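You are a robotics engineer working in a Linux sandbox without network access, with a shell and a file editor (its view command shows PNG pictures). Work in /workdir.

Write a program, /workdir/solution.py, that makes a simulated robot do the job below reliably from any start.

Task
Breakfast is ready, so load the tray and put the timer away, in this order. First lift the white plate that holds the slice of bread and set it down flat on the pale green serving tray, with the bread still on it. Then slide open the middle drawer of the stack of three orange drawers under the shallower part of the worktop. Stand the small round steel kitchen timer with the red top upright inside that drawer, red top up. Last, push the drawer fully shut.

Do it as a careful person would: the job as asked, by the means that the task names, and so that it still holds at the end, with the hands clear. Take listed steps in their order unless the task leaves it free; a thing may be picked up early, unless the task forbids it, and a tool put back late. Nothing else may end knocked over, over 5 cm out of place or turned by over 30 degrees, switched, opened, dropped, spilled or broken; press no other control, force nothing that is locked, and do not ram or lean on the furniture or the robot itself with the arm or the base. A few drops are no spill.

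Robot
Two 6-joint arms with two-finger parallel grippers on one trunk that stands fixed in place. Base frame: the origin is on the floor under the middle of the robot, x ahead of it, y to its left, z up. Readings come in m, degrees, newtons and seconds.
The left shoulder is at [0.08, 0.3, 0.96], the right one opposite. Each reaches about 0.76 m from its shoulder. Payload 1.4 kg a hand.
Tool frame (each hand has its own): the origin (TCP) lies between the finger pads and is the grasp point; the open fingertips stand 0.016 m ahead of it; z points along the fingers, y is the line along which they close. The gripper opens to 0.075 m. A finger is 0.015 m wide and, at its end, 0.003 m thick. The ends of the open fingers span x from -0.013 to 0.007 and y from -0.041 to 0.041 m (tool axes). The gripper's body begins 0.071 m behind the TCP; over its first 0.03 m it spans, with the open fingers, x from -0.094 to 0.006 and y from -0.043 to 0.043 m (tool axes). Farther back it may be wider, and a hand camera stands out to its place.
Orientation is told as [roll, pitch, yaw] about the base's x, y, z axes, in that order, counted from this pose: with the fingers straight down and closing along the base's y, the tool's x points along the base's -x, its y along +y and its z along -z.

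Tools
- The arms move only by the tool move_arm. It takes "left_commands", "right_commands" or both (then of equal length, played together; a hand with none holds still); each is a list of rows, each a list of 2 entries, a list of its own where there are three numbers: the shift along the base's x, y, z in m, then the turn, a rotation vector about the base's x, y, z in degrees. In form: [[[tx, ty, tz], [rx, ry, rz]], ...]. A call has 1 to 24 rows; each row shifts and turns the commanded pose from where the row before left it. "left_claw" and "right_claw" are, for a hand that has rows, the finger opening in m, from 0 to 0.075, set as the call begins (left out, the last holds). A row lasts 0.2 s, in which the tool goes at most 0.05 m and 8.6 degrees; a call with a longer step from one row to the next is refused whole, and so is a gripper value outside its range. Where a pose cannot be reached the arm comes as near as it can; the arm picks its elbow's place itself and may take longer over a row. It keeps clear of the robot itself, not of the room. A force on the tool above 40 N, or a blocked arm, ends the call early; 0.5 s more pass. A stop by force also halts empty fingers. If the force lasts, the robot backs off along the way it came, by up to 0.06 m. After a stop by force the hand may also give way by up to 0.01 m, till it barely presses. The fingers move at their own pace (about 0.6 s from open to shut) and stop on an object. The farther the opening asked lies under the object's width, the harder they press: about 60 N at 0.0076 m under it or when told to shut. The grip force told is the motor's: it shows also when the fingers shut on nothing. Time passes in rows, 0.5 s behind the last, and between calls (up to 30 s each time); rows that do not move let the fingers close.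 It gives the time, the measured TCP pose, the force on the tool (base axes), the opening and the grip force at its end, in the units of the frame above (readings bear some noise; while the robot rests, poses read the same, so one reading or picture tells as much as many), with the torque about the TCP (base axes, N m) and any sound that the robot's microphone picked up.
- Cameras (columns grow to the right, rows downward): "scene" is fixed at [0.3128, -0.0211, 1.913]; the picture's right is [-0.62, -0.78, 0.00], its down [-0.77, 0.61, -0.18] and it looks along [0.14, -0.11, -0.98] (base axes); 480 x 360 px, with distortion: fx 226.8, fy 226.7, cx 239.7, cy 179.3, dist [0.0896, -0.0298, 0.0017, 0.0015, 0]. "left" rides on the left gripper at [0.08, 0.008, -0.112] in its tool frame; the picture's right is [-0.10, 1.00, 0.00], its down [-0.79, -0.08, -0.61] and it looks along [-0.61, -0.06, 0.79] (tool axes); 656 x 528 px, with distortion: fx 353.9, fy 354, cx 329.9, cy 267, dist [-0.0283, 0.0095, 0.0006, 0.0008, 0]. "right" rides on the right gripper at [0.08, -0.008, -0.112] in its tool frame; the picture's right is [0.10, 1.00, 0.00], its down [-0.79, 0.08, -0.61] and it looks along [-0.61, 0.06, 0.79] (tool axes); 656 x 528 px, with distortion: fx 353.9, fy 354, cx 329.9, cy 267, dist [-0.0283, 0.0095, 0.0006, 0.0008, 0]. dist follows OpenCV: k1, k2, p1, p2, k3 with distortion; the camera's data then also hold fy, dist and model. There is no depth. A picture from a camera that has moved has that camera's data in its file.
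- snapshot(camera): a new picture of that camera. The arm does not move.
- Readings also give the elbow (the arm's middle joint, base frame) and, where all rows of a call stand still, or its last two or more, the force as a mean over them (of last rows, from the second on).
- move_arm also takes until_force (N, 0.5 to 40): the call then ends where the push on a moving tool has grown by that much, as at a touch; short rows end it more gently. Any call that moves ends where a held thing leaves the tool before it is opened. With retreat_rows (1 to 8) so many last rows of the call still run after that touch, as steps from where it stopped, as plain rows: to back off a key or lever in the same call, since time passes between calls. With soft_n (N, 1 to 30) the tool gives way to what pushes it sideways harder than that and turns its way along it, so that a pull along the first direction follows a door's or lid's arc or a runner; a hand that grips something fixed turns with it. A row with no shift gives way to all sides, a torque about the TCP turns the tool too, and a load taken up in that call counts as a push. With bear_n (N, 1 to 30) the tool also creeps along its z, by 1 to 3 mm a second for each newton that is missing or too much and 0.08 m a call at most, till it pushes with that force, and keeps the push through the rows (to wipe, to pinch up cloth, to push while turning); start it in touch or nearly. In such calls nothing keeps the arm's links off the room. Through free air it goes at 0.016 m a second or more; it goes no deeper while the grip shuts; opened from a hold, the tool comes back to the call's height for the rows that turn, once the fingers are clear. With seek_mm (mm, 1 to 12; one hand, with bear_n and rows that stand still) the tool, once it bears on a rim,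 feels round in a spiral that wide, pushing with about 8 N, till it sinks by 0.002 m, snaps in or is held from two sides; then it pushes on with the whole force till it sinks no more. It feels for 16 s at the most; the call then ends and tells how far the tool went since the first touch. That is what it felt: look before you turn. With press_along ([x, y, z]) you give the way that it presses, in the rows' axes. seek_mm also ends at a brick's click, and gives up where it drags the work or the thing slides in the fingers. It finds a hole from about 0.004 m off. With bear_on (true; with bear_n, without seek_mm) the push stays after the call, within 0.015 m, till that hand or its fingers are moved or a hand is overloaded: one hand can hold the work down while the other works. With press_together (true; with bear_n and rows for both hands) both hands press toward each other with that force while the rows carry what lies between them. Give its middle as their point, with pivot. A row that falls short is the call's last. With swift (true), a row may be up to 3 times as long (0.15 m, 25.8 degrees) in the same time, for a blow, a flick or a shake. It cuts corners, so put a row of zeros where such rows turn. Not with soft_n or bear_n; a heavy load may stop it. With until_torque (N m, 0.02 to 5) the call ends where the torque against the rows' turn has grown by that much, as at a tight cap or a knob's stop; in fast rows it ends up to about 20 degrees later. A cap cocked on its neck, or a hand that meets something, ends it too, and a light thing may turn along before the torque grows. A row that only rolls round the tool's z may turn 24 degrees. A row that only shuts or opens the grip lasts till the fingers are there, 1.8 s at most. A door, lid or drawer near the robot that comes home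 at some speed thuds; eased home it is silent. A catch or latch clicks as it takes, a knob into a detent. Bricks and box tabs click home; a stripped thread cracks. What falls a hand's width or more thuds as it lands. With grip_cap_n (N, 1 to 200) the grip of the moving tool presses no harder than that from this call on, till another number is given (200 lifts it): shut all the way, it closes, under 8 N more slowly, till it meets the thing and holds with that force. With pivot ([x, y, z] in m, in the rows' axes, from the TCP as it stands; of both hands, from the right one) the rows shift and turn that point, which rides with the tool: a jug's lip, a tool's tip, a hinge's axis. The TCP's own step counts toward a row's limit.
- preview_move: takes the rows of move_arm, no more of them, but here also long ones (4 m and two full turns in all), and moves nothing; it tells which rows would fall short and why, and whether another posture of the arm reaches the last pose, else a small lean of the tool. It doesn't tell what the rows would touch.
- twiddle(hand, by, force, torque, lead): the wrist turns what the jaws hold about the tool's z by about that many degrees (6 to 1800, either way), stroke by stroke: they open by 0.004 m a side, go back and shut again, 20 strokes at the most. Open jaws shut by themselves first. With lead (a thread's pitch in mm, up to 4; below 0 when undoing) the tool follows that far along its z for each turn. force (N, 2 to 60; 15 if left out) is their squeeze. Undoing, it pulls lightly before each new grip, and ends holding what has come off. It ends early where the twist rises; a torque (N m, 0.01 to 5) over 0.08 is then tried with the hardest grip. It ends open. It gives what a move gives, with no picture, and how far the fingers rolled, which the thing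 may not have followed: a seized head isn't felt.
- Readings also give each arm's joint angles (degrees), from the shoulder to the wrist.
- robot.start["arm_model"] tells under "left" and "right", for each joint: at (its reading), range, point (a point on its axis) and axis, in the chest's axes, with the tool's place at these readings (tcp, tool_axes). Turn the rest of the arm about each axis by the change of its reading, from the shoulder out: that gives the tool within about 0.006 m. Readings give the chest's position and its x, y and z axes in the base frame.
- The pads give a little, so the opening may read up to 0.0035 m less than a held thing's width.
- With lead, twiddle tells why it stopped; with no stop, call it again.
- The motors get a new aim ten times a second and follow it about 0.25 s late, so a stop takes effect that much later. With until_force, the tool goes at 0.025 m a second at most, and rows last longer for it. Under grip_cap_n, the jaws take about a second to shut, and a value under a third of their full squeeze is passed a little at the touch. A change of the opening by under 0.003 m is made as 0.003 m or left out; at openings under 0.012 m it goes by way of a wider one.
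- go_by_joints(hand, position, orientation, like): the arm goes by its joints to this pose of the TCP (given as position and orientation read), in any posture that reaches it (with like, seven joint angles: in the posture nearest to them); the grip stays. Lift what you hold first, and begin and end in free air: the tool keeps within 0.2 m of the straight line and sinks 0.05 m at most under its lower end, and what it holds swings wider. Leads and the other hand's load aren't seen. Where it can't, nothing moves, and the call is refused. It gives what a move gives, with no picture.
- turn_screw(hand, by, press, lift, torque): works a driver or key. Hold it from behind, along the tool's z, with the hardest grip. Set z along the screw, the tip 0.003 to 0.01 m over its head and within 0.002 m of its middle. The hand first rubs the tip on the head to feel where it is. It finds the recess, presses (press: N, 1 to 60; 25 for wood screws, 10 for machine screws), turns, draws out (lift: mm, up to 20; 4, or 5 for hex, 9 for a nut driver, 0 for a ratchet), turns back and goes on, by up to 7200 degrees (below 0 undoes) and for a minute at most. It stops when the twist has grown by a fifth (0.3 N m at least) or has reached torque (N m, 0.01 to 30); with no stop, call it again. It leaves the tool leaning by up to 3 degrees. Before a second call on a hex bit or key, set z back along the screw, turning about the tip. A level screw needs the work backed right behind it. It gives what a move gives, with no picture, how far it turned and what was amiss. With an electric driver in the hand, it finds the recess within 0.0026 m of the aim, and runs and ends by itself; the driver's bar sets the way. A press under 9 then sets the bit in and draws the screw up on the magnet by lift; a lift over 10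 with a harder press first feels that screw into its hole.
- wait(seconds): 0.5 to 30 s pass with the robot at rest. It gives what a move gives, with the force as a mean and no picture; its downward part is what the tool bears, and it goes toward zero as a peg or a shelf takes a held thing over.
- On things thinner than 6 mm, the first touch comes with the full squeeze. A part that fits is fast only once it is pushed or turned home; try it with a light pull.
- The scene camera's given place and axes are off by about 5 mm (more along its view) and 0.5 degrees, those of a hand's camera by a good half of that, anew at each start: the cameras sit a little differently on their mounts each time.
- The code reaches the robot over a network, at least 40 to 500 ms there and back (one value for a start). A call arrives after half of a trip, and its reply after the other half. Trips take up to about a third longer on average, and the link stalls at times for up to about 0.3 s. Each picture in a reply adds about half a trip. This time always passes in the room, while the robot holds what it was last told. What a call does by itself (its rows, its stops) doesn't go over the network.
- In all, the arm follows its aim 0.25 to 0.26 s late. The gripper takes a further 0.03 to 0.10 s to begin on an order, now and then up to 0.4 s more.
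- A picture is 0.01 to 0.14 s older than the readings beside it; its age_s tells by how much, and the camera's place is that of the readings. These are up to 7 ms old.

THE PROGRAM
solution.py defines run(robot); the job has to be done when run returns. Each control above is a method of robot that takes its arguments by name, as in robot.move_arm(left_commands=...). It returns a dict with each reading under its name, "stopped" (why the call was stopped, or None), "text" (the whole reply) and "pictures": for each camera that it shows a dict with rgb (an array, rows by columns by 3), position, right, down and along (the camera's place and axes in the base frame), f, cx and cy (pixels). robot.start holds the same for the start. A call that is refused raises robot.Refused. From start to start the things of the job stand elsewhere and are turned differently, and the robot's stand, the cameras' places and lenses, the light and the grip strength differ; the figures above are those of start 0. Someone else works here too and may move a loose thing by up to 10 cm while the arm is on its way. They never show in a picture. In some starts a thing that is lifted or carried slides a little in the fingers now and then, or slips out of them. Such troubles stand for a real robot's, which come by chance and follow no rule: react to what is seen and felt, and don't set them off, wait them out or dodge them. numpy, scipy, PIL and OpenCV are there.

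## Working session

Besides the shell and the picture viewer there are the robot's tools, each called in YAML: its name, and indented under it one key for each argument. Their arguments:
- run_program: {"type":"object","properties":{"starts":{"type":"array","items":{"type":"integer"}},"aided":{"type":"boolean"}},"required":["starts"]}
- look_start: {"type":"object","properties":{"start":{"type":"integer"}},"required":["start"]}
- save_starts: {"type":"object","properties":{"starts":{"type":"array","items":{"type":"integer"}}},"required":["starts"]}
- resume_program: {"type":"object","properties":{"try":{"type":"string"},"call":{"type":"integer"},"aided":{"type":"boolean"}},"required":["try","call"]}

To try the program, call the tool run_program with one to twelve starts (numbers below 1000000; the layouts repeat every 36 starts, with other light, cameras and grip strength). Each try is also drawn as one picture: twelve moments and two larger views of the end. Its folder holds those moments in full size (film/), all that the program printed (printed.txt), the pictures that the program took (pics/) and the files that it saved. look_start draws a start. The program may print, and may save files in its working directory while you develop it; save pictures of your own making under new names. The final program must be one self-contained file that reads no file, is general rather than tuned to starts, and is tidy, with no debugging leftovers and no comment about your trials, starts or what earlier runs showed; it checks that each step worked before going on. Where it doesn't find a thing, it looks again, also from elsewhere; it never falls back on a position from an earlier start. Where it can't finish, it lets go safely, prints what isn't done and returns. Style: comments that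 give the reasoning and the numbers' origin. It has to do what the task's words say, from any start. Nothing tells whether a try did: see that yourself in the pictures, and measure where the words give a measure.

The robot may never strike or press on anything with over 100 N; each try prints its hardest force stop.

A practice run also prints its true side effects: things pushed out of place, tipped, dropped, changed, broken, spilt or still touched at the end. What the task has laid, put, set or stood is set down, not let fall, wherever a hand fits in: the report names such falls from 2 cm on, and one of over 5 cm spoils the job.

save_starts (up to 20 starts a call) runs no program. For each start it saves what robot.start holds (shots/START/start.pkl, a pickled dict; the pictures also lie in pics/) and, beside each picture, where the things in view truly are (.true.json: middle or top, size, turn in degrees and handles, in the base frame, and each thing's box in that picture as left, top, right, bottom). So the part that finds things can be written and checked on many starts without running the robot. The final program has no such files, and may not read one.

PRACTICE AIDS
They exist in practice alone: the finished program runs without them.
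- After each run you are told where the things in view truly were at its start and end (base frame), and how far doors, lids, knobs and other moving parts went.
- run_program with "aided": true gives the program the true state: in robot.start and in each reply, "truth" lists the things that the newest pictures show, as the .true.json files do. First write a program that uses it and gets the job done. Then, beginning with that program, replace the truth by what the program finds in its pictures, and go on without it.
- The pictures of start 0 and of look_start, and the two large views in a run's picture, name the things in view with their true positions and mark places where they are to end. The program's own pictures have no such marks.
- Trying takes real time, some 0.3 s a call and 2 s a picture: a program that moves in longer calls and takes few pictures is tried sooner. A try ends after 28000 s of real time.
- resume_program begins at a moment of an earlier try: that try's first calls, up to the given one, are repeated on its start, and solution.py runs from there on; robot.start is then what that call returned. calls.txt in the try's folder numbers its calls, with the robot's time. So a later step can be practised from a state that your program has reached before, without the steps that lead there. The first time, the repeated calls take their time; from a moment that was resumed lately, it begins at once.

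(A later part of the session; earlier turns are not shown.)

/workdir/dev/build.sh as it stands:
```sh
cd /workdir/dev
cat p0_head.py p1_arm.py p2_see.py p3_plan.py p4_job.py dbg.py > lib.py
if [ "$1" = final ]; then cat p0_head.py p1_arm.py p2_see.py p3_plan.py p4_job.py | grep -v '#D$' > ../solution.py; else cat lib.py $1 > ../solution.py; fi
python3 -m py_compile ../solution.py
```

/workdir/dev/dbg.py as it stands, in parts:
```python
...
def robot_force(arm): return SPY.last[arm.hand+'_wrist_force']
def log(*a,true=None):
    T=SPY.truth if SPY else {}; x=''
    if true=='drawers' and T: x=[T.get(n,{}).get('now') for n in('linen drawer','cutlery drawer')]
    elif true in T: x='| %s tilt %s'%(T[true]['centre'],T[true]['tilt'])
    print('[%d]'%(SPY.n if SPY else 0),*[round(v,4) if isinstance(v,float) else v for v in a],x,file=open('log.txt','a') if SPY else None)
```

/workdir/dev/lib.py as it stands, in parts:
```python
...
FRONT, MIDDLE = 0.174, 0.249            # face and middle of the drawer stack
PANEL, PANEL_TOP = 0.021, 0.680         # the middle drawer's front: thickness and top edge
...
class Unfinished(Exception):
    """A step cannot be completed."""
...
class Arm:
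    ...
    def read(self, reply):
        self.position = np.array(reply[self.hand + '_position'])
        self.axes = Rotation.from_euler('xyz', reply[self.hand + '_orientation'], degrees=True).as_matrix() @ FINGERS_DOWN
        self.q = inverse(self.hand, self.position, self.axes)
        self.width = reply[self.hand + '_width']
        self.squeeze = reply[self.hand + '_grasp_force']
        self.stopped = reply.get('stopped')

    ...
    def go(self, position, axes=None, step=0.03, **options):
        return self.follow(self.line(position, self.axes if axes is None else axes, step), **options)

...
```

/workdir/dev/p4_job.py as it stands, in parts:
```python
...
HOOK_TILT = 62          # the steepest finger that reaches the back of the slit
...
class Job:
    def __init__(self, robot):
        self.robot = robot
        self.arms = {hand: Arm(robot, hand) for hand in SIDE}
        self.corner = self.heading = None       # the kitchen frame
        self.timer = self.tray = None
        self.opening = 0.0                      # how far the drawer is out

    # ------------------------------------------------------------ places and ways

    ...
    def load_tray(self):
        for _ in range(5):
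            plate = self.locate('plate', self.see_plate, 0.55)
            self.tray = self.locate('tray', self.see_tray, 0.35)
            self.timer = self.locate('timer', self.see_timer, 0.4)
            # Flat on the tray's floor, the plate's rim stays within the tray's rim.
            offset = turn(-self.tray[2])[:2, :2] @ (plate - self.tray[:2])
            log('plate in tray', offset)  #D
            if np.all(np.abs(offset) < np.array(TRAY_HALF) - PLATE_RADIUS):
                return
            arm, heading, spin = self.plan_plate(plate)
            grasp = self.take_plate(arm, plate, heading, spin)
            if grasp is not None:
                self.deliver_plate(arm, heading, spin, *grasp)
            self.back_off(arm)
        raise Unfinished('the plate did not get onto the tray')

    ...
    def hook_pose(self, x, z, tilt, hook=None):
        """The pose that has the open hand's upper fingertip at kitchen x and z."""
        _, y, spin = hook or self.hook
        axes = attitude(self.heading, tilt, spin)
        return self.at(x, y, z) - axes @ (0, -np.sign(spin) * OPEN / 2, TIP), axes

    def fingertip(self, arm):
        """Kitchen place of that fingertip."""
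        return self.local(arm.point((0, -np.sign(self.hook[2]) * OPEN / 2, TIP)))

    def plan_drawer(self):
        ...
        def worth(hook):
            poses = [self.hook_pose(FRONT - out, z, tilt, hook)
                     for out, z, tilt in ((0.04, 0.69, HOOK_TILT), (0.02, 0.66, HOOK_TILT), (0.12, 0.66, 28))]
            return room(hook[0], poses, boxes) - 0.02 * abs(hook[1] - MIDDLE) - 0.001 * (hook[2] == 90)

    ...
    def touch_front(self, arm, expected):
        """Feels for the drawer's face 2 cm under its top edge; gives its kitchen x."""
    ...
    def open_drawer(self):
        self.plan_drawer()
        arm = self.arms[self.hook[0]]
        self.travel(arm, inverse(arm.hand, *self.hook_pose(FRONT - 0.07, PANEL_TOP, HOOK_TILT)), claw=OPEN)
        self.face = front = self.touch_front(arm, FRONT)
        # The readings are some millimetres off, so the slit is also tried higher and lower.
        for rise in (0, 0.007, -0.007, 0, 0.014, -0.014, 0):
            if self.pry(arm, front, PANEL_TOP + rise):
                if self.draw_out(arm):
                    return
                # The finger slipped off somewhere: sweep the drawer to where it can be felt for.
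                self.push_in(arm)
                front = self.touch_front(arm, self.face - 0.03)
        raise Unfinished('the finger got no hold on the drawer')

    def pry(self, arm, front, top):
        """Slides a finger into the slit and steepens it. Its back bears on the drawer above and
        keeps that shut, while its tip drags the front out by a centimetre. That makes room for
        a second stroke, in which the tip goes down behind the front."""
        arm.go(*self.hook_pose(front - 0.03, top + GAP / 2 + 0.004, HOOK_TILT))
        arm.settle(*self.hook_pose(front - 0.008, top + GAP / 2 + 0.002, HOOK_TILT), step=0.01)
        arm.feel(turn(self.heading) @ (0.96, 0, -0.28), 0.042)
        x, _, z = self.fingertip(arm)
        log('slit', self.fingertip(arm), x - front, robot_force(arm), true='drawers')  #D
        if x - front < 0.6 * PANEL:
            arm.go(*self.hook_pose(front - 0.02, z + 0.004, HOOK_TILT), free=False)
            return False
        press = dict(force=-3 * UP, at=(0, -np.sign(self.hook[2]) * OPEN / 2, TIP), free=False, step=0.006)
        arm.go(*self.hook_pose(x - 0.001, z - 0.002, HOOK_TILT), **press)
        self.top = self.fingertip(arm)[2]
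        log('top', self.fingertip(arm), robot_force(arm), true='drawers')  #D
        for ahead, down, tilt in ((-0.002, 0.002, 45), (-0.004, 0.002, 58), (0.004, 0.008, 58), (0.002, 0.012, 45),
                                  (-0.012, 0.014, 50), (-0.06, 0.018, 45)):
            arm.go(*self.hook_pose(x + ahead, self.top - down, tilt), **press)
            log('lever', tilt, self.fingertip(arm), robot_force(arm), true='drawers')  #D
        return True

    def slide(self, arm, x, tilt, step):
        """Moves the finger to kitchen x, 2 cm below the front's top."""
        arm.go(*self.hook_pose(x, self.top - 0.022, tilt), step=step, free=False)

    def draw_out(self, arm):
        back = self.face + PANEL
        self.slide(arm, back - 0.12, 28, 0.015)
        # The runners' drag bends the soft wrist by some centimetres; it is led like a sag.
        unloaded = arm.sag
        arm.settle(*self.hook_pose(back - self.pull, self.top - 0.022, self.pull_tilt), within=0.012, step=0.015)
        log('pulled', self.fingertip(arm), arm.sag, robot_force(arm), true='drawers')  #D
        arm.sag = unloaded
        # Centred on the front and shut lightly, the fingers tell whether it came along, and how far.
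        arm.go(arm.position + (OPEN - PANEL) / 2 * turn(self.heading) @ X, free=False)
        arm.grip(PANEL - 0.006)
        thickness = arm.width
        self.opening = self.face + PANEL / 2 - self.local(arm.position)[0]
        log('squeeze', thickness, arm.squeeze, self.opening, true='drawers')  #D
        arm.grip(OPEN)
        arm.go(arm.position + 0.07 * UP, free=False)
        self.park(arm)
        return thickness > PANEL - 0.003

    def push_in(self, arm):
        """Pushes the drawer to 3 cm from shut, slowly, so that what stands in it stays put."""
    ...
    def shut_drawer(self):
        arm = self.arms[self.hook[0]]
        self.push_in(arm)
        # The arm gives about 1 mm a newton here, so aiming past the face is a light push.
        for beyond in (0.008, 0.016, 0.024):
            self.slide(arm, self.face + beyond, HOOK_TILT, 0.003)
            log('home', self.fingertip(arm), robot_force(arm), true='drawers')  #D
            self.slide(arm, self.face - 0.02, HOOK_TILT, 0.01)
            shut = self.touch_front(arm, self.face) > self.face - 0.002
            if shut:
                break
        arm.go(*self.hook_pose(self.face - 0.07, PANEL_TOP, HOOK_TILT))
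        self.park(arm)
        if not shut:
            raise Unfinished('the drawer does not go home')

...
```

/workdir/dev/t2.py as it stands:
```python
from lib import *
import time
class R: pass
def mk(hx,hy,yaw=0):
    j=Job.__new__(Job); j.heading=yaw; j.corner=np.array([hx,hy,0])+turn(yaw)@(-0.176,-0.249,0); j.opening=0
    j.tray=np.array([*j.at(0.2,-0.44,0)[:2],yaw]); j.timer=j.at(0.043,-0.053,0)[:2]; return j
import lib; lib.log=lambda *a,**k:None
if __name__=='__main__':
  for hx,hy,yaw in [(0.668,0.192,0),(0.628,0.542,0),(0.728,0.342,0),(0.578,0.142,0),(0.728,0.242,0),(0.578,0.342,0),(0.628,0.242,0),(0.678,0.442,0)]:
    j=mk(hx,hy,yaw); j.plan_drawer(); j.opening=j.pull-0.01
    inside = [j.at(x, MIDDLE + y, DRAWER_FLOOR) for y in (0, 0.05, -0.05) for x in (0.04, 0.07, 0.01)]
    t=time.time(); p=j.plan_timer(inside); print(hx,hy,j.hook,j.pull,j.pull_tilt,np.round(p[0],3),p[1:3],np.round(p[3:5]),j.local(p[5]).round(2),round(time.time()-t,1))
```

```bash
cd /workdir/runs; sed -n '/plan drawer/,$p' 026_start4/log.txt | cut -c1-150 | head -64; echo; sed -n '/plan drawer/,$p' 026_start0/log.txt | cut -c1-170 | grep -v lever
```

```text
[34] plan drawer ('left', 0.24900000000000003, -90) 0.04 
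[34] pull 0.35 0 
[34] travel left [-33.  77. 108. -63.  28.  74.] [-10.  49. 125. -37.  22.  59.] 
[45] front [0.1646 0.2484 0.6574] [-9.2, 2.3, 7.5] [-0.0, 0.0]
[57] slit [0.1654 0.2483 0.6869] 0.0008 [-14.7, 3.1, 10.9] [-0.0, 0.0]
[72] slit [0.1862 0.2494 0.6916] 0.0216 [-15.4, 3.9, 9.3] [0.0, -0.0]
[73] top [0.1852 0.2486 0.6918] [0.8, -1.1, -1.2] [0.0, -0.0]
[74] lever 45 [0.179  0.2479 0.6863] [-3.5, -0.9, 1.0] [0.0113, -0.0]
[75] lever 58 [0.18   0.246  0.6863] [2.4, -1.0, 3.3] [0.0114, -0.0]
[76] lever 58 [0.185  0.2492 0.684 ] [-9.9, 1.9, 8.6] [0.0114, -0.0]
[77] lever 45 [0.182  0.2487 0.6804] [-8.2, 0.6, 3.7] [0.0135, -0.0]
[78] lever 50 [0.176  0.2463 0.682 ] [3.1, -0.2, 4.3] [0.0181, -0.0]
[79] lever 45 [0.1322 0.2454 0.6816] [4.5, -2.0, -0.3] [0.0606, -0.0]
[81] pulled [-0.1698  0.255   0.6701] [-0.0783  0.2096 -0.7883 -0.4209  0.0791 -0.0609] [-0.5, 2.3, -0.3] [0.1111, -0.0]
[83] squeeze 0.0152 0.0 0.3557 [0.1111, -0.0]
[85] travel left [ 80. -25. 125.  45.   0.   0.] direct 
[86] travel left [-44.  21. 128.  31.   0.  47.] direct 
[92] half shut [0.0833 0.2545 0.6633] [0.0792, -0.0]
[96] before [-0.0292  0.2474  0.6688] [0.079, -0.0]
[98] pushed [0.1392 0.25   0.6691] [0.0251, -0.0]
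[121] front [0.1649 0.2496 0.6561] [-10.9, 1.1, 8.3] [-0.0, -0.0]
[130] slit [0.1663 0.2463 0.6911] 0.0014 [-14.4, 2.9, 10.8] [-0.0, -0.0]
[142] slit [0.1664 0.2515 0.6912] 0.0015 [-13.7, 1.8, 7.9] [-0.0, -0.0]
[159] slit [0.1859 0.2495 0.6925] 0.021 [-10.5, 2.0, 5.8] [0.0, -0.0]
[160] top [0.1846 0.2497 0.6911] [0.0, -0.1, 2.5] [0.0001, -0.0]
[161] lever 45 [0.1793 0.2488 0.6858] [-4.0, -0.5, 3.6] [0.0114, -0.0]
[162] lever 58 [0.1802 0.2475 0.686 ] [0.6, 0.4, 4.8] [0.0118, -0.0]
[163] lever 58 [0.1853 0.25   0.683 ] [-10.0, 1.7, 9.9] [0.0118, -0.0]
[164] lever 45 [0.182  0.2498 0.6807] [-6.6, -0.6, 5.8] [0.0134, -0.0]
[165] lever 50 [0.1775 0.2467 0.6813] [2.6, -1.8, 4.2] [0.0173, -0.0]
[166] lever 45 [0.1337 0.2455 0.6806] [4.0, -0.5, -1.1] [0.06, -0.0]
[168] pulled [-0.1691  0.2547  0.6691] [-0.0203  0.4024 -0.9864 -0.1029  0.2221  0.0504] [0.7, -0.5, -2.1] [0.126, -0.0]
[170] squeeze 0.0152 0.1 0.3538 [0.126, -0.0]
[172] travel left [ 80. -25. 125.  45.   0.   0.] direct 
[173] travel left [-44.  21. 127.  31.   0.  47.] direct 
[179] half shut [0.0846 0.2515 0.6642] [0.0779, -0.0]
[183] before [-0.028   0.2458  0.6701] [0.0779, -0.0]
[185] pushed [0.1375 0.2493 0.667 ] [0.0266, -0.0]
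[209] front [0.165  0.2481 0.6549] [-10.8, 1.2, 7.7] [-0.0, -0.0]
[219] slit [0.1649 0.2493 0.6752] -0.0001 [-11.0, 1.9, 6.9] [-0.0, -0.0]
[229] slit [0.1663 0.2477 0.6911] 0.0013 [-11.5, 1.9, 8.8] [-0.0, -0.0]

[36] plan drawer ('left', 0.24900000000000003, -90) 0.04 
[36] pull 0.37 0 
[36] travel left [-23.  78. 105. -63.  20.  79.] [ 32.  37. 122. -15.   1.  35.] 
[54] front [0.1825 0.2512 0.6532] [-10.5, 1.5, 7.2] [-0.0, 0.0]
[70] slit [0.2039 0.2497 0.6808] 0.0213 [-11.9, 1.0, 7.7] [0.0, -0.0]
[71] top [0.2025 0.2493 0.6798] [1.4, -0.6, 4.8] [0.0, -0.0]
[79] pulled [-0.1731  0.2516  0.657 ] [ 0.0926  0.1631 -0.71   -0.314  -0.0544  0.0048] [2.2, 0.3, -3.2] [0.0788, -0.0]
[81] squeeze 0.0146 0.0 0.3766 [0.0788, -0.0]
[83] travel left [ 80. -25. 125.  45.   0.   0.] direct 
[85] travel left [-31.  23. 129.  28.   0.  60.] direct 
[93] half shut [0.1024 0.2501 0.6525] [0.0715, -0.0]
[97] before [-0.0093  0.2499  0.6588] [0.0715, -0.0]
[99] pushed [0.1545 0.2522 0.654 ] [0.0278, -0.0]
[122] front [0.1825 0.249  0.6536] [-9.9, 0.7, 6.0] [-0.0, -0.0]
[141] slit [0.204  0.2489 0.6829] 0.0215 [-14.4, 1.7, 8.1] [0.0, -0.0]
[142] top [0.2016 0.248  0.6803] [2.8, -1.1, 2.8] [0.0001, -0.0]
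[150] pulled [-0.1683  0.2478  0.6585] [ 0.1397 -0.1039 -0.6737  0.1192 -0.0115 -0.0739] [2.1, 0.3, -2.3] [0.0588, -0.0]
[152] squeeze 0.0154 0.1 0.3703 [0.0588, -0.0]
[154] travel left [ 80. -25. 125.  45.   0.   0.] direct 
[156] travel left [-30.  24. 128.  29.   0.  60.] direct 
[162] half shut [0.1158 0.2481 0.6643] [0.0584, -0.0]
[166] before [0.0002 0.2501 0.6564] [0.0583, -0.0]
[168] pushed [0.1534 0.25   0.6513] [0.0288, -0.0]
[191] TXT heard: thud 
[192] front [0.1827 0.2494 0.6529] [-10.7, 1.5, 6.6] [-0.0, -0.0]
[211] slit [0.2046 0.2436 0.6804] 0.022 [-22.8, 1.7, 13.4] [0.0, -0.0]
[212] top [0.2036 0.2435 0.6807] [3.2, -2.8, -1.6] [0.0, -0.0]
[220] pulled [-0.1717  0.2472  0.6585] [ 0.4801 -0.2228 -0.647   0.0896 -0.1068  0.5408] [1.1, -1.6, -3.5] [0.0599, -0.0]
[222] squeeze 0.0154 0.1 0.3745 [0.0599, -0.0]
[224] travel left [ 80. -25. 125.  45.   0.   0.] direct 
[226] travel left [-31.  23. 128.  29.   0.  60.] direct 
[235] half shut [0.1137 0.2524 0.6595] [0.0599, -0.0]
[239] before [0.0004 0.249  0.658 ] [0.0599, -0.0]
[241] pushed [0.1554 0.2505 0.6568] [0.0268, -0.0]
[263] TXT heard: thud 
[264] front [0.1827 0.2491 0.6536] [-11.4, 1.1, 7.0] [-0.0, -0.0]
[280] slit [0.2037 0.2484 0.6829] 0.0211 [-16.0, 2.1, 10.4] [0.0, -0.0]
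[281] top [0.2029 0.248  0.6806] [2.3, -2.0, 1.1] [0.0, -0.0]
[289] pulled [-0.1738  0.2519  0.6586] [ 0.3223  0.3627 -1.0999 -0.2039 -0.2482  0.1675] [3.1, -0.5, -2.9] [0.0935, -0.0]
[291] squeeze 0.015 0.0 0.3779 [0.0935, -0.0]
[293] travel left [ 80. -25. 125.  45.   0.   0.] direct 
[295] travel left [-31.  22. 129.  28.   0.  59.] direct 
[302] half shut [0.098  0.2548 0.6507] [0.0758, -0.0]
[306] before [-0.0139  0.2474  0.6586] [0.075, -0.0]
[308] pushed [0.1555 0.2505 0.6534] [0.0266, -0.0]
[330] TXT heard: thud 
[331] front [0.1828 0.2494 0.6518] [-11.8, 0.9, 7.7] [-0.0, -0.0]
[348] slit [0.2033 0.2486 0.6834] 0.0205 [-7.8, 0.2, 1.4] [0.0, -0.0]
[349] top [0.2028 0.2487 0.6802] [-0.2, 0.0, 3.9] [0.0, -0.0]
[358] pulled [-0.1684  0.2459  0.654 ] [ 0.3511  0.5752  0.5115  4.308  -1.6477 -0.3406] [2.5, 0.2, 3.8] [0.3582, -0.0]
[360] squeeze 0.0296 59.9 0.3654 [0.3592, -0.0]
[362] travel left [ 80. -25. 125.  45.   0.   0.] direct 
[365] locate timer [ 0.5424 -0.1027] 0.68 
[365] plan timer (0.0385, 'left', 50, -39.85524854779901, -26.949024436133655, array([0.564 , 0.1933, 0.452 ])) 
[365] travel left [-40.  29.  64.  37.   0.  -0.] direct 
[370] cap [ 0.5514 -0.1113  0.9583] [ 0.4831 -0.0567  1.0022] 76.3191 | [0.545, -0.11, 0.931] tilt 0
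[372] cap [ 0.555  -0.1077  0.9625] [ 0.5091 -0.0743  0.9655] 70.9067 | [0.545, -0.11, 0.931] tilt 0
[374] cap [ 0.5606 -0.1135  0.9649] [ 0.5319 -0.0872  0.9518] 61.4267 | [0.545, -0.11, 0.931] tilt 0
[375] round [-1.2247 -0.442   1.7286] 42.8152 | [0.545, -0.11, 0.931] tilt 0
[376] grip 0.0593 [ 0.5594 -0.1139  0.9303] | [0.546, -0.109, 0.931] tilt 0
[377] carry True 0.0593 [ 0.5578 -0.1119  0.962 ] [-0.0437  0.4435 -1.1194 -0.6516  0.0659 -0.2306] | [0.544, -0.108, 0.962] tilt 1
[378] carry True 0.0593 [0.5687 0.1939 0.966 ] [-0.2332 -0.5065  0.1593 -0.6516  0.2673 -0.3702] | [0.553, 0.197, 0.969] tilt 0
[380] carry True 0.0593 [0.5635 0.1912 0.5005] [ 0.1418  0.0172 -0.1184 -1.3092 -0.2554  0.0649] | [0.55, 0.197, 0.506] tilt 1
[394] floor [0.5704 0.1902 0.4648] | [0.557, 0.196, 0.47] tilt 1
[396] let go [0.5737 0.1909 0.4652] | [0.559, 0.195, 0.47] tilt 0
[398] cap [0.5646 0.1952 0.4931] | [0.559, 0.195, 0.47] tilt 0
[399] travel left [ 80. -25. 125.  45.   0.   0.] direct 
[401] in drawer (array([0.5534, 0.2028]), 0.6973511) 
[401] travel left [-30.  24. 126.  29.   0.  61.] direct 
[408] half shut [0.0914 0.2574 0.6468] [0.1587, -0.0]
[412] before [-0.0225  0.248   0.6585] [0.1587, -0.0]
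[414] pushed [0.1526 0.2512 0.6502] [0.0294, -0.0]
[415] TXT heard: thud 
[415] home [0.1824 0.2513 0.6485] [-11.5, 2.5, 7.6] [-0.0, -0.0]
[430] front [0.1826 0.249  0.6511] [-16.8, 1.1, 11.5] [-0.0, -0.0]
[432] travel left [ 80. -25. 125.  45.   0.   0.] [ 32.  37. 121. -15.   0.  36.] 
```

```bash
cd /workdir/dev; cat > ed.py <<'E'
def sub(f,a,b,cnt=1):
    s=open(f).read(); assert a in s,(f,a); open(f,'w').write(s.replace(a,b,cnt))
E
python3 - <<'E'
from ed import sub
f='p4_job.py'
sub(f,"""        for rise in (0, 0.007, -0.007, 0, 0.014, -0.014, 0):
            if self.pry(arm, front, PANEL_TOP + rise):
                if self.draw_out(arm):
                    return
                # The finger slipped off somewhere: sweep the drawer to where it can be felt for.
                self.push_in(arm)
                front = self.touch_front(arm, self.face - 0.03)
        raise Unfinished('the finger got no hold on the drawer')
""","""        for _ in range(5):
            top = self.top
            if not any(self.pry(arm, front, top + rise) for rise in (0, 0.01, -0.01, 0.02, -0.02, 0.005, -0.005)):
                break
            if self.draw_out(arm):
                return
            # The finger slipped off somewhere: sweep the drawer to where it can be felt for.
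            self.push_in(arm)
            front = self.touch_front(arm, self.face - 0.03)
        raise Unfinished('the finger got no hold on the drawer')
""")
sub(f,"""        self.opening = 0.0                      # how far the drawer is out
""","""        self.opening = 0.0                      # how far the drawer is out
        self.face, self.top = FRONT, PANEL_TOP  # its shut front as the hand's readings have it
""")
sub(f,"""        back = self.face + PANEL
        self.slide(arm, back - 0.12, 28, 0.015)
""","""        # So flat a finger holds only while pressed down. Now there is room to let go of the front,
        # stand the finger up and reach well down behind it.
        x, _, z = self.fingertip(arm)
        arm.go(*self.hook_pose(x + 0.01, z, 27), free=False, step=0.015)
        log('stood', self.fingertip(arm), robot_force(arm), true='drawers')  #D
        self.slide(arm, x + 0.01, 25, 0.006)
        log('deep', self.fingertip(arm), robot_force(arm), true='drawers')  #D
        back = self.face + PANEL
        self.slide(arm, back - 0.14, 18, 0.015)
        log('out', self.fingertip(arm), robot_force(arm), true='drawers')  #D
""")
sub(f,"(-0.06, 0.018, 45)):","(-0.07, 0.018, 45)):")
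sub(f,"(0.02, 0.66, HOOK_TILT), (0.12, 0.66, 28))","(0.0, 0.66, HOOK_TILT), (0.04, 0.66, 25), (0.12, 0.66, 18))")
sub(f,"self.face + beyond, HOOK_TILT, 0.003)","self.face + beyond, HOOK_TILT, 0.001)")
E
bash build.sh; python3 t2.py;  sed -n '/plan drawer/,$p' ../runs/026_start20/log.txt | cut -c1-170 | grep -v lever | tail -32
```

```text
0.668 0.192 ('left', 0.24900000000000003, -90) 0.37 0 0.038 ('left', 50) [-41. -27.] [0.07 0.25 0.45] 1.3
0.628 0.542 ('left', 0.24900000000000003, 90) 0.37 10 0.04 ('left', 26) [-8. 31.] [0.01 0.25 0.45] 2.0
0.728 0.342 ('left', 0.24900000000000003, -90) 0.37 20 0.035 ('left', 42) [-26.  35.] [0.04 0.25 0.45] 1.3
0.578 0.142 ('left', 0.24900000000000003, -90) 0.31 -10 0.033 ('left', 42) [-50. -51.] [0.07 0.25 0.45] 1.6
0.728 0.242 ('left', 0.24900000000000003, -90) 0.37 20 0.017 ('left', 50) [-34. -51.] [0.04 0.25 0.45] 0.8
0.578 0.342 ('left', 0.32900000000000007, 90) 0.31 0 0.036 ('left', 26) [-34.  51.] [0.04 0.25 0.45] 2.4
0.628 0.242 ('left', 0.24900000000000003, -90) 0.35 0 0.04 ('left', 38) [-40.  -7.] [0.07 0.25 0.45] 2.1
0.678 0.442 ('left', 0.24900000000000003, -90) 0.35 -10 0.04 ('left', 26) [-18.  16.] [0.04 0.25 0.45] 1.9
[240] before [-0.0239  0.2454  0.662 ] [0.0766, -0.0]
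[242] pushed [0.1419 0.2494 0.6593] [0.0279, -0.0]
[258] front [0.1464 0.2508 0.6596] [-5.0, 0.3, 4.7] [0.0237, -0.0]
[277] slit [0.1767 0.2472 0.6985] 0.0303 [0.4, 0.6, 2.5] [0.0237, -0.0]
[278] top [0.1706 0.2517 0.6826] [-1.2, 0.7, 3.5] [0.0237, -0.0]
[287] pulled [-0.113   0.2424  0.6642] [ 0.0199  1.3062 -0.1839  3.5289 -2.0734 -0.4375] [1.1, 1.9, 3.9] [0.2952, -0.0]
[289] squeeze 0.0211 45.7 0.2997 [0.296, -0.0]
[291] travel left [ 80. -25. 125.  45.   0.   0.] direct 
[293] locate timer [ 0.4467 -0.1451] 0.72 
[293] plan timer (0.037, 'left', 42, -49.017718090672744, -49.27012305721084, array([0.4726, 0.1557, 0.452 ])) 
[293] travel left [-49.  31.  54.  53.   0.  -0.] direct 
[297] cap [ 0.4511 -0.1579  0.9664] [ 0.4064 -0.0933  1.0111] 70.1001 | [0.445, -0.16, 0.931] tilt 0
[299] cap [ 0.4485 -0.1605  0.9681] [ 0.4183 -0.1245  0.984 ] 63.4133 | [0.445, -0.16, 0.931] tilt 0
[301] cap [ 0.4524 -0.1655  0.9682] [ 0.4327 -0.1409  0.9637] 58.6759 | [0.445, -0.16, 0.931] tilt 0
[302] round [-3.9096  1.2996 -0.051 ] 48.3832 | [0.445, -0.16, 0.931] tilt 0
[303] grip 0.0605 [ 0.4502 -0.1661  0.9326] | [0.444, -0.164, 0.931] tilt 0
[307] carry True 0.0605 [ 0.4507 -0.1685  0.9696] [ 0.1105 -0.153  -0.099  -0.3799 -0.1004  0.4844] | [0.444, -0.167, 0.968] tilt 1
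[308] carry True 0.0605 [0.4718 0.1583 0.9656] [-0.1336 -0.1123 -0.0366 -0.9425 -0.1611  0.0245] | [0.465, 0.161, 0.969] tilt 1
[310] carry True 0.0605 [0.4728 0.1527 0.5015] [ 0.2652  0.2123 -0.6491  0.0368 -0.2892  0.4224] | [0.468, 0.159, 0.507] tilt 1
[323] floor [0.4785 0.1527 0.4668] | [0.473, 0.158, 0.471] tilt 4
[325] let go [0.4804 0.1503 0.4664] | [0.475, 0.157, 0.47] tilt 0
[327] cap [0.4781 0.1534 0.4987] | [0.475, 0.157, 0.47] tilt 0
[328] travel left [ 80. -25. 125.  45.   0.   0.] direct 
[330] in drawer (array([0.4753, 0.1727]), 0.78180605) 
[330] travel left [-36.  28. 119.  41.  -6.  54.] direct 
[335] half shut [0.0853 0.2571 0.6513] [0.1569, -0.0]
[339] before [-0.0281  0.2449  0.66  ] [0.1568, -0.0]
[341] pushed [0.1409 0.2484 0.6541] [0.029, -0.0]
[342] TXT heard: thud 
[342] home [0.1705 0.2482 0.6534] [-8.4, 0.8, 6.4] [-0.0, -0.0]
[356] front [0.1707 0.2502 0.6547] [-7.4, 0.5, 1.1] [-0.0, -0.0]
[358] travel left [ 80. -25. 125.  45.   0.   0.] [-11.  49. 132. -43.  23.  59.] 
```

run_program:
  starts: [4,1011,1009,1039,1010,1032]
  aided: true

```text
start 4: the program ran to its end; ended at 282 s after 160 calls; force stops 0; side effects: none; picture: runs/027_start4/film.png
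truly, at the start (base frame, m): side plate middle [0.65, -0.26, 0.924], turned -90.0 degrees; serving tray top [0.643, -0.574, 0.917], turned 5.0 degrees; linen drawer middle [0.813, 0.142, 0.535], slid to 0.0 (shut 0.0, open 0.4); kitchen timer middle [0.495, -0.16, 0.931], turned -90.0 degrees; dial middle [0.495, -0.16, 0.962], turned to 0.0 degrees (shut 0.0, open 355.0); slice of bread middle [0.649, -0.26, 0.927]; disposal switch middle [0.63, 0.433, 0.77], turned to -7.0 degrees (shut -7.0, open 7.0); utensil drawer middle [0.657, -0.383, 0.767], slid to 0.0 (shut 0.0, open 0.4); serving tray middle [0.643, -0.574, 0.923], turned 4.0 degrees
truly, at the end (base frame, m): side plate middle [0.672, -0.57, 0.927], turned -106.0 degrees; serving tray top [0.643, -0.574, 0.917], turned 5.0 degrees; linen drawer middle [0.813, 0.142, 0.535], slid to -0.0 (shut 0.0, open 0.4); kitchen timer middle [0.862, 0.138, 0.47], turned -93.0 degrees
truly, parts that move: linen drawer slides from 0 (shut) to 400 (open) mm: 0 at the start, 0 to 332.7 on the way, -0 at the end; dial turns from 0 (shut) to 355 (open) degrees: 0 at the start, 0 to 0.7 on the way, 0.7 at the end; disposal switch turns from -7 (shut) to 7 (open) degrees: -7 at the start, -7 to -7 on the way, -7 at the end; utensil drawer slides from 0 (shut) to 400 (open) mm: 0 at the start, 0 to 0 on the way, 0 at the end; kettle switch turns from 0 (shut) to 14 (open) degrees: 0 at the start, 0 to 0 on the way, 0 at the end; tea drawer slides from 0 (shut) to 400 (open) mm: 0 at the start, 0 to 0 on the way, 0 at the end; kitchen scale tare button slides from 0 (shut) to 2 (open) mm: -0 at the start, -0 to -0 on the way, -0 at the end; cutlery drawer slides from 0 (shut) to 400 (open) mm: 0 at the start, 0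 to 0 on the way, -0 at the end

start 1011: the program ran to its end; ended at 302 s after 165 calls; force stops 0; side effects: none; picture: runs/027_start1011/film.png
truly, at the start (base frame, m): side plate middle [0.417, -0.502, 0.924], turned -135.0 degrees; serving tray top [0.24, -0.735, 0.917], turned -43.0 degrees; linen drawer middle [0.816, -0.333, 0.535], slid to 0.0 (shut 0.0, open 0.4); kitchen timer middle [0.378, -0.322, 0.931], turned -135.0 degrees; serving tray middle [0.24, -0.735, 0.923], turned -44.0 degrees; utensil drawer middle [0.335, -0.595, 0.767], slid to 0.0 (shut 0.0, open 0.4); slice of bread middle [0.416, -0.502, 0.927]; kettle switch middle [0.4, -0.877, 0.952], turned to 0.0 degrees (shut 0.0, open 14.0); dial middle [0.378, -0.322, 0.962], turned to 0.0 degrees (shut 0.0, open 355.0); kettle middle [0.485, -0.929, 1.028], turned -135.0 degrees; kettle base middle [0.508, -0.907, 0.925], turned -135.0 degrees; tea drawer middle [-0.024, -0.953, 0.767], slid to 0.0 (shut 0.0, open 0.4)
truly, at the end (base frame, m): side plate middle [0.265, -0.756, 0.927], turned -148.0 degrees; serving tray top [0.241, -0.735, 0.917], turned -43.0 degrees; linen drawer middle [0.816, -0.333, 0.535], slid to 0.0 (shut 0.0, open 0.4); serving tray middle [0.241, -0.735, 0.923], turned -44.0 degrees; slice of bread middle [0.266, -0.757, 0.93]; utensil drawer middle [0.335, -0.595, 0.767], slid to 0.0 (shut 0.0, open 0.4); kettle switch middle [0.4, -0.877, 0.952], turned to 0.0 degrees (shut 0.0, open 14.0)
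truly, parts that move: linen drawer slides from 0 (shut) to 400 (open) mm: 0 at the start, 0 to 366.5 on the way, 0 at the end; utensil drawer slides from 0 (shut) to 400 (open) mm: 0 at the start, 0 to 0 on the way, 0 at the end; kettle switch turns from 0 (shut) to 14 (open) degrees: 0 at the start, 0 to 0 on the way, 0 at the end; dial turns from 0 (shut) to 355 (open) degrees: 0 at the start, 0 to 0 on the way, 0 at the end; tea drawer slides from 0 (shut) to 400 (open) mm: 0 at the start, 0 to 0 on the way, 0 at the end; kettle lid turns from 0 (shut) to 82 (open) degrees: -0 at the start, -0 to -0 on the way, -0 at the end; cutlery drawer slides from 0 (shut) to 400 (open) mm: 0 at the start, 0 to 0 on the way, -0 at the end; disposal switch turns from -7 (shut) to 7 (open) degrees: -7 at the start, -7 to -7 on the way, -7 at the end

start 1009: the program ran to its end; ended at 67 s after 41 calls; force stops 0; side effects: toast plate tipped; bread tipped; bread on the floor; bread was pushed out of place; toast plate is still touched; toast plate doesn't lie flat; picture: runs/027_start1009/film.png
truly, at the start (base frame, m): side plate middle [0.65, 0.14, 0.924], turned -90.0 degrees; serving tray top [0.689, -0.156, 0.917], turned -178.0 degrees; linen drawer middle [0.813, 0.542, 0.535], slid to 0.0 (shut 0.0, open 0.4); dial middle [0.495, 0.24, 0.962], turned to 0.0 degrees (shut 0.0, open 355.0); serving tray middle [0.689, -0.156, 0.923], turned -179.0 degrees; tea drawer middle [0.657, -0.49, 0.767], slid to 0.0 (shut 0.0, open 0.4); slice of bread middle [0.649, 0.14, 0.927]; saucer middle [0.57, -0.65, 0.924], turned -90.0 degrees; tea bag middle [0.57, -0.65, 0.924], turned -90.0 degrees; tea bag middle [0.57, -0.65, 0.932], turned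 -65.0 degrees; utensil drawer middle [0.657, 0.017, 0.767], slid to 0.0 (shut 0.0, open 0.4)
truly, at the end (base frame, m): side plate middle [0.099, -0.57, 0.902], turned 96.0 degrees; serving tray top [0.689, -0.156, 0.917], turned -178.0 degrees; linen drawer middle [0.813, 0.542, 0.535], slid to 0.0 (shut 0.0, open 0.4); kitchen timer middle [0.495, 0.24, 0.931], turned -90.0 degrees; slice of bread middle [0.04, -0.562, 0.792]
truly, parts that move: linen drawer slides from 0 (shut) to 400 (open) mm: 0 at the start, 0 to 0 on the way, 0 at the end; dial turns from 0 (shut) to 355 (open) degrees: 0 at the start, 0 to 0 on the way, 0 at the end; tea drawer slides from 0 (shut) to 400 (open) mm: 0 at the start, 0 to 0 on the way, 0 at the end; utensil drawer slides from 0 (shut) to 400 (open) mm: 0 at the start, 0 to 0 on the way, 0 at the end; kettle switch turns from 0 (shut) to 14 (open) degrees: 0 at the start, 0 to 0 on the way, 0 at the end
Not done: plate on the tray, drawer open, timer in the drawer, drawer shut (the plate was not found).

start 1039: the program ran to its end; ended at 462 s after 254 calls; force stops 0; side effects: none; picture: runs/027_start1039/film.png
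truly, at the start (base frame, m): side plate middle [0.75, -0.16, 0.924], turned -90.0 degrees; serving tray top [0.747, -0.472, 0.917], turned -7.0 degrees; linen drawer middle [0.913, 0.242, 0.535], slid to 0.0 (shut 0.0, open 0.4); kitchen timer middle [0.595, -0.06, 0.931], turned -90.0 degrees; dial middle [0.595, -0.06, 0.962], turned to 0.0 degrees (shut 0.0, open 355.0); utensil drawer middle [0.757, -0.283, 0.767], slid to 0.0 (shut 0.0, open 0.4); slice of bread middle [0.749, -0.16, 0.927]; serving tray middle [0.747, -0.472, 0.923], turned -8.0 degrees
truly, at the end (base frame, m): side plate middle [0.775, -0.475, 0.927], turned -121.0 degrees; serving tray top [0.742, -0.478, 0.917], turned -6.0 degrees; linen drawer middle [0.913, 0.242, 0.535], slid to -0.0 (shut 0.0, open 0.4); kitchen timer middle [0.978, 0.248, 0.47], turned -68.0 degrees
truly, parts that move: linen drawer slides from 0 (shut) to 400 (open) mm: 0 at the start, 0 to 359.9 on the way, -0 at the end; dial turns from 0 (shut) to 355 (open) degrees: 0 at the start, 0 to 0.6 on the way, 0.6 at the end; utensil drawer slides from 0 (shut) to 400 (open) mm: 0 at the start, 0 to 0 on the way, 0 at the end; kettle switch turns from 0 (shut) to 14 (open) degrees: 0 at the start, 0 to 0 on the way, 0 at the end; kitchen scale tare button slides from 0 (shut) to 2 (open) mm: -0 at the start, -0 to -0 on the way, -0 at the end; cutlery drawer slides from 0 (shut) to 400 (open) mm: 0 at the start, 0 to 0 on the way, -0 at the end; pan drawer slides from 0 (shut) to 400 (open) mm: 0 at the start, 0 to 0 on the way, 0 at the end

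start 1010: the program ran to its end; ended at 739 s after 405 calls; force stops 3, the hardest at 40 N; side effects: none; picture: runs/027_start1010/film.png
truly, at the start (base frame, m): side plate middle [0.75, -0.06, 0.924], turned -90.0 degrees; serving tray top [0.775, -0.344, 0.917], turned -1.0 degrees; linen drawer middle [0.913, 0.342, 0.535], slid to 0.0 (shut 0.0, open 0.4); kitchen timer middle [0.595, 0.04, 0.931], turned -90.0 degrees; dial middle [0.595, 0.04, 0.962], turned to 0.0 degrees (shut 0.0, open 355.0); serving tray middle [0.775, -0.344, 0.923], turned -2.0 degrees; utensil drawer middle [0.757, -0.183, 0.767], slid to 0.0 (shut 0.0, open 0.4); slice of bread middle [0.749, -0.06, 0.927]
truly, at the end (base frame, m): side plate middle [0.831, -0.334, 0.927], turned -91.0 degrees; serving tray top [0.775, -0.344, 0.917], turned -1.0 degrees; linen drawer middle [0.913, 0.342, 0.535], slid to 0.0 (shut 0.0, open 0.4); kitchen timer middle [0.595, 0.04, 0.931], turned -90.0 degrees; cutlery drawer middle [0.916, 0.342, 0.767], slid to -0.0 (shut 0.0, open 0.4); disposal switch middle [0.73, 0.633, 0.77], turned to -7.0 degrees (shut -7.0, open 7.0)
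truly, parts that move: linen drawer slides from 0 (shut) to 400 (open) mm: 0 at the start, 0 to 186.5 on the way, 0 at the end; dial turns from 0 (shut) to 355 (open) degrees: 0 at the start, 0 to 0 on the way, 0 at the end; utensil drawer slides from 0 (shut) to 400 (open) mm: 0 at the start, 0 to 0 on the way, 0 at the end; kettle switch turns from 0 (shut) to 14 (open) degrees: 0 at the start, 0 to 0 on the way, 0 at the end; kettle lid turns from 0 (shut) to 82 (open) degrees: -0 at the start, -0 to -0 on the way, -0 at the end; tea drawer slides from 0 (shut) to 400 (open) mm: 0 at the start, 0 to 0 on the way, 0 at the end; kitchen scale tare button slides from 0 (shut) to 2 (open) mm: -0 at the start, -0 to -0 on the way, -0 at the end; disposal switch turns from -7 (shut) to 7 (open) degrees: -7 at the start, -7 to -7 on the way, -7 at the end
Not done: drawer open, timer in the drawer, drawer shut (the finger got no hold on the drawer).

start 1032: the program ran to its end; ended at 155 s after 83 calls; force stops 0; side effects: toast plate tipped; bread tipped; toast plate is still touched; toast plate doesn't lie flat; picture: runs/027_start1032/film.png
truly, at the start (base frame, m): side plate middle [0.7, -0.01, 0.924], turned -90.0 degrees; serving tray top [0.717, -0.342, 0.917], turned -170.0 degrees; linen drawer middle [0.863, 0.392, 0.535], slid to 0.0 (shut 0.0, open 0.4); kitchen timer middle [0.545, 0.09, 0.931], turned -90.0 degrees; dial middle [0.545, 0.09, 0.962], turned to 0.0 degrees (shut 0.0, open 355.0); serving tray middle [0.717, -0.342, 0.923], turned -172.0 degrees; utensil drawer middle [0.707, -0.133, 0.767], slid to 0.0 (shut 0.0, open 0.4); slice of bread middle [0.699, -0.01, 0.927]
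truly, at the end (base frame, m): side plate middle [0.148, -0.577, 0.94], turned -98.0 degrees; serving tray top [0.717, -0.342, 0.917], turned -170.0 degrees; linen drawer middle [0.863, 0.392, 0.535], slid to 0.0 (shut 0.0, open 0.4); kitchen timer middle [0.545, 0.09, 0.931], turned -90.0 degrees; slice of bread middle [0.153, -0.573, 0.932]
truly, parts that move: linen drawer slides from 0 (shut) to 400 (open) mm: 0 at the start, 0 to 0 on the way, 0 at the end; dial turns from 0 (shut) to 355 (open) degrees: 0 at the start, 0 to 0 on the way, 0 at the end; utensil drawer slides from 0 (shut) to 400 (open) mm: 0 at the start, 0 to 0 on the way, 0 at the end; tea drawer slides from 0 (shut) to 400 (open) mm: 0 at the start, 0 to 0 on the way, 0 at the end; kettle switch turns from 0 (shut) to 14 (open) degrees: 0 at the start, 0 to 0 on the way, 0 at the end
Not done: plate on the tray, drawer open, timer in the drawer, drawer shut (the plate did not get onto the tray).
```

```bash
cd /workdir/runs; for s in 1009 1032; do cat 027_start$s/log.txt | cut -c1-190 | grep -v "locate\|centre" | head -22; echo; done;  cat 027_start1010/log.txt | cut -c1-170 | grep -v "locate\|centre"| head -70
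```

```text
[8] plate in tray [-0.0368  0.2962] 
[8] plan plate ('right', 19.847609034260007, 90) 0.028 
[8] travel right [ 54.  24.  86.   7. -31. -75.] direct 
[14] rim [0.643  0.1477 0.9672] [-0.0818 -0.0727  0.994 ] 0.62 | [0.65, 0.14, 0.924] tilt 0
[16] rim [0.6399 0.1462 0.9664] [-0.0719 -0.0947  0.9929] 0.48 | [0.65, 0.14, 0.924] tilt 0
[19] in [-0.1996 -1.0301  1.2214] | [0.65, 0.14, 0.924] tilt 0
[20] grip 0.0043 [0.5605 0.1148 0.9555] | [0.653, 0.142, 0.926] tilt 2
[21] STOP stopped in row 5 (right hand): the arm was blocked; the commanded pose is now the measured one 
[21] lifted 0.0043 [0.5549 0.1138 0.9591] [-0.044   0.0352 -0.069   0.4507  0.0945  0.2895] | [0.648, 0.141, 0.926] tilt 3
[23] STOP stopped in row 6 (right hand): the arm was blocked; the commanded pose is now the measured one 
[23] travel right [-80. -25. 125.  45.   0.   0.] [-12.  -7.  99.  28. -14. -36.] 

[8] plate in tray [0.0331 0.3245] 
[8] plan plate ('right', 24.863527773993138, 90) 0.0352 
[8] travel right [ 31.   8. 108.  -2.  -6. -88.] direct 
[14] rim [0.7076 0.0208 0.9301] [-0.0204 -0.0766  0.9968] 0.57 | [0.7, -0.01, 0.924] tilt 0
[16] rim [0.7108 0.0362 0.93  ] [-0.1011 -0.0826  0.9914] 0.4 | [0.7, -0.01, 0.924] tilt 0
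[18] travel right [-80. -25. 125.  45.   0.   0.] direct 
[23] plate in tray [0.032  0.3246] 
[23] plan plate ('right', 24.863527773993138, 90) 0.035 
[23] travel right [ 31.   8. 108.  -2.  -6. -88.] direct 
[29] rim [0.7078 0.0127 0.931 ] [-0.0161 -0.0738  0.9971] 0.59 | [0.7, -0.01, 0.924] tilt 0
[31] rim [ 0.6961 -0.0034  0.9394] [-0.0416 -0.07    0.9967] 0.4 | [0.7, -0.01, 0.924] tilt 0
[33] travel right [-80. -25. 125.  45.   0.   0.] direct 
[38] plate in tray [0.0316 0.3248] 
[38] plan plate ('right', 24.863527773993138, 90) 0.035 
[38] travel right [ 31.   8. 108.  -2.  -6. -88.] direct 
[44] rim [0.712  0.0204 0.9291] [-0.0079 -0.0776  0.997 ] 0.58 | [0.7, -0.01, 0.924] tilt 0
[46] rim [0.7068 0.0291 0.9096] [-0.0268  0.0061  0.9996] 0.39 | [0.7, -0.01, 0.924] tilt 0
[48] travel right [-80. -25. 125.  45.   0.   0.] direct 
[53] plate in tray [0.0321 0.3247] 
[53] plan plate ('right', 24.863527773993138, 90) 0.035 
[53] travel right [ 31.   8. 107.  -2.  -6. -88.] direct 
[59] rim [0.7097 0.019  0.9298] [-0.004  -0.0759  0.9971] 0.59 | [0.7, -0.01, 0.924] tilt 0

[8] plate in tray [-0.0317  0.2807] 
[8] plan plate ('right', 20.15860419589367, 90) 0.0278 
[8] travel right [ 26.  14. 100.  -1.  -5. -88.] direct 
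[14] rim [ 0.7383 -0.06    0.9386] [-0.0661  0.0595  0.996 ] 0.48 | [0.75, -0.06, 0.924] tilt 0
[16] rim [ 0.736  -0.0502  0.934 ] [-0.0937  0.0598  0.9938] 0.49 | [0.75, -0.06, 0.924] tilt 0
[21] in [-0.0093  1.2472  6.1251] | [0.75, -0.06, 0.924] tilt 0
[22] grip 0.0032 [ 0.6535 -0.0779  0.9278] | [0.747, -0.051, 0.934] tilt 12
[24] lifted 0.0033 [ 0.6549 -0.0797  0.9525] [ 0.0015 -0.2017  0.3433  0.701   0.0083  0.2605] | [0.748, -0.051, 0.953] tilt 11
[26] STOP stopped in row 24 (right hand): the held thing left the tool; the commanded pose is now the measured one 
[26] over 0.0 [ 0.7144 -0.3287  0.9976] [ 0.7744 -0.3364 -0.7092] 0.82 | [0.831, -0.334, 0.927] tilt 0
[28] travel right [-80. -25. 125.  45.   0.   0.] direct 
[33] plate in tray [0.056 0.014] 
[33] plan drawer ('left', 0.24900000000000003, -90) 0.0344 
[33] pull 0.37 20 
[33] travel left [  0.  79.  99. -60.  -0.  90.] direct 
[46] front [0.169  0.2492 0.6554] [-10.4, 0.0, 7.6] [-0.0, 0.0]
[56] slit [0.1698 0.2505 0.678 ] 0.0008 [-14.1, -0.6, 7.4] [-0.0, 0.0]
[74] STOP stopped in row 3 (left hand): the force on the tool passed its limit at 40 N (the readings are from after the stop); the commanded 
[74] slit [0.1902 0.2504 0.7006] 0.0212 [-0.3, -0.4, 0.0] [0.0001, -0.0]
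[75] top [0.19   0.2502 0.6981] [-3.2, -0.9, 2.1] [0.0002, -0.0]
[76] lever 45 [0.1856 0.2468 0.6905] [-2.8, -0.3, 2.4] [0.0135, -0.0]
[77] lever 58 [0.1851 0.2477 0.6912] [-1.7, -1.7, 7.2] [0.0139, -0.0]
[78] lever 58 [0.1906 0.2482 0.6873] [-23.6, -1.1, 14.7] [0.0139, -0.0]
[79] lever 45 [0.1886 0.2481 0.6803] [-10.2, -0.9, 6.0] [0.0185, -0.0]
[80] lever 50 [0.1799 0.2447 0.6828] [3.3, 0.4, 0.2] [0.0285, -0.0]
[81] lever 45 [0.1259 0.245  0.6821] [6.6, 0.4, -1.6] [0.0801, -0.0]
[82] stood [0.134  0.2447 0.6782] [-10.1, 0.0, 3.2] [0.0801, -0.0]
[83] deep [0.1355 0.2449 0.6739] [-11.8, 0.6, 4.0] [0.0801, -0.0]
[84] out [0.0658 0.2443 0.684 ] [5.4, -0.4, -1.6] [0.1319, -0.0]
[85] pulled [-0.1852  0.2468  0.6708] [-0.5882 -0.5419  0.2651 -0.6068  0.8279 -0.3683] [0.9, -1.6, 0.3] [0.1865, -0.0]
[87] squeeze 0.0145 0.0 0.3789 [0.1865, -0.0]
[89] travel left [ 80. -25. 125.  45.   0.   0.] direct 
[91] travel left [  0.  10. 151.  -2.  -0.  90.] direct 
[97] half shut [0.0892 0.2483 0.6703] [0.0827, -0.0]
[101] before [-0.0251  0.254   0.6783] [0.0827, -0.0]
[103] pushed [0.1408 0.2506 0.6731] [0.0286, -0.0]
[127] front [0.1699 0.2508 0.6499] [-10.9, -0.2, 6.1] [-0.0, -0.0]
[143] STOP stopped in row 3 (left hand): the force on the tool passed its limit at 40 N (the readings are from after the stop); the commanded 
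[143] slit [0.1905 0.2495 0.7007] 0.0206 [-0.4, -0.4, -0.3] [0.0, -0.0]
[144] top [0.1897 0.2489 0.6983] [4.6, 0.1, 0.3] [0.0001, -0.0]
[145] lever 45 [0.1851 0.2489 0.6912] [-7.6, 0.2, 5.2] [0.0131, -0.0]
[146] lever 58 [0.1848 0.2482 0.6923] [-0.4, -0.3, 5.1] [0.0137, -0.0]
[147] lever 58 [0.1902 0.2495 0.688 ] [-16.6, -1.3, 12.0] [0.0137, -0.0]
[148] lever 45 [0.1886 0.2487 0.6812] [-6.3, -0.7, 3.4] [0.0181, -0.0]
[149] lever 50 [0.1798 0.2477 0.6838] [5.7, 0.6, -1.6] [0.0275, -0.0]
[150] lever 45 [0.1242 0.247  0.6833] [5.8, -0.3, -1.0] [0.0809, -0.0]
[151] stood [0.1337 0.2504 0.6825] [-6.2, 0.2, 1.6] [0.0815, -0.0]
[152] deep [0.1345 0.2487 0.6762] [-6.0, -0.4, 3.2] [0.0815, -0.0]
[153] out [0.073  0.2478 0.6895] [6.7, -0.6, -2.7] [0.1227, -0.0]
[154] pulled [-0.1845  0.2518  0.6748] [-0.6213 -0.447  -0.4069  0.2754  0.4259  0.2897] [0.4, -2.2, 0.6] [0.1271, -0.0]
[156] squeeze 0.0149 0.1 0.3761 [0.1271, -0.0]
[158] travel left [ 80. -25. 125.  45.   0.   0.] direct 
[160] travel left [  0.  11. 151.  -1.  -0.  90.] direct 
[166] half shut [0.0891 0.2496 0.6737] [0.083, -0.0]
[170] before [-0.0244  0.2495  0.6768] [0.083, -0.0]
[172] pushed [0.139  0.2482 0.6724] [0.0305, -0.0]
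[194] front [0.1653 0.2482 0.6519] [-6.3, 0.3, 3.6] [0.0043, -0.0]
[213] slit [0.1907 0.248  0.6983] 0.0254 [-14.4, -1.1, 8.7] [0.0043, -0.0]
[214] top [0.1897 0.2498 0.6953] [-7.6, -2.0, 7.9] [0.0043, -0.0]
[215] lever 45 [0.1859 0.2493 0.6903] [-5.2, -0.4, 3.1] [0.0136, -0.0]
[216] lever 58 [0.186  0.2504 0.6909] [1.6, 0.2, 5.4] [0.014, -0.0]
[217] lever 58 [0.1899 0.2515 0.6877] [-20.9, -1.7, 15.7] [0.0142, -0.0]
[218] lever 45 [0.1892 0.2516 0.6806] [-6.7, -0.5, 3.4] [0.0179, -0.0]
[219] lever 50 [0.1821 0.2486 0.6832] [4.9, 0.4, -0.3] [0.0256, -0.0]
[220] lever 45 [0.1268 0.2504 0.6837] [9.2, -1.5, -3.8] [0.0787, -0.0]
[221] stood [0.1379 0.2517 0.686 ] [-6.5, 1.0, 2.7] [0.0789, -0.0]
[222] deep [0.1393 0.2504 0.6768] [-7.0, 0.0, 2.2] [0.0789, -0.0]
[223] out [0.0733 0.249  0.689 ] [4.6, 1.1, -0.9] [0.123, -0.0]
[224] pulled [-0.1777  0.2503  0.6721] [ 0.0241  0.0359  0.3051 -1.2299  1.1069  0.4185] [1.4, -1.1, 2.9] [0.1338, -0.0]
[226] squeeze 0.0147 0.1 0.3658 [0.1338, -0.0]
```

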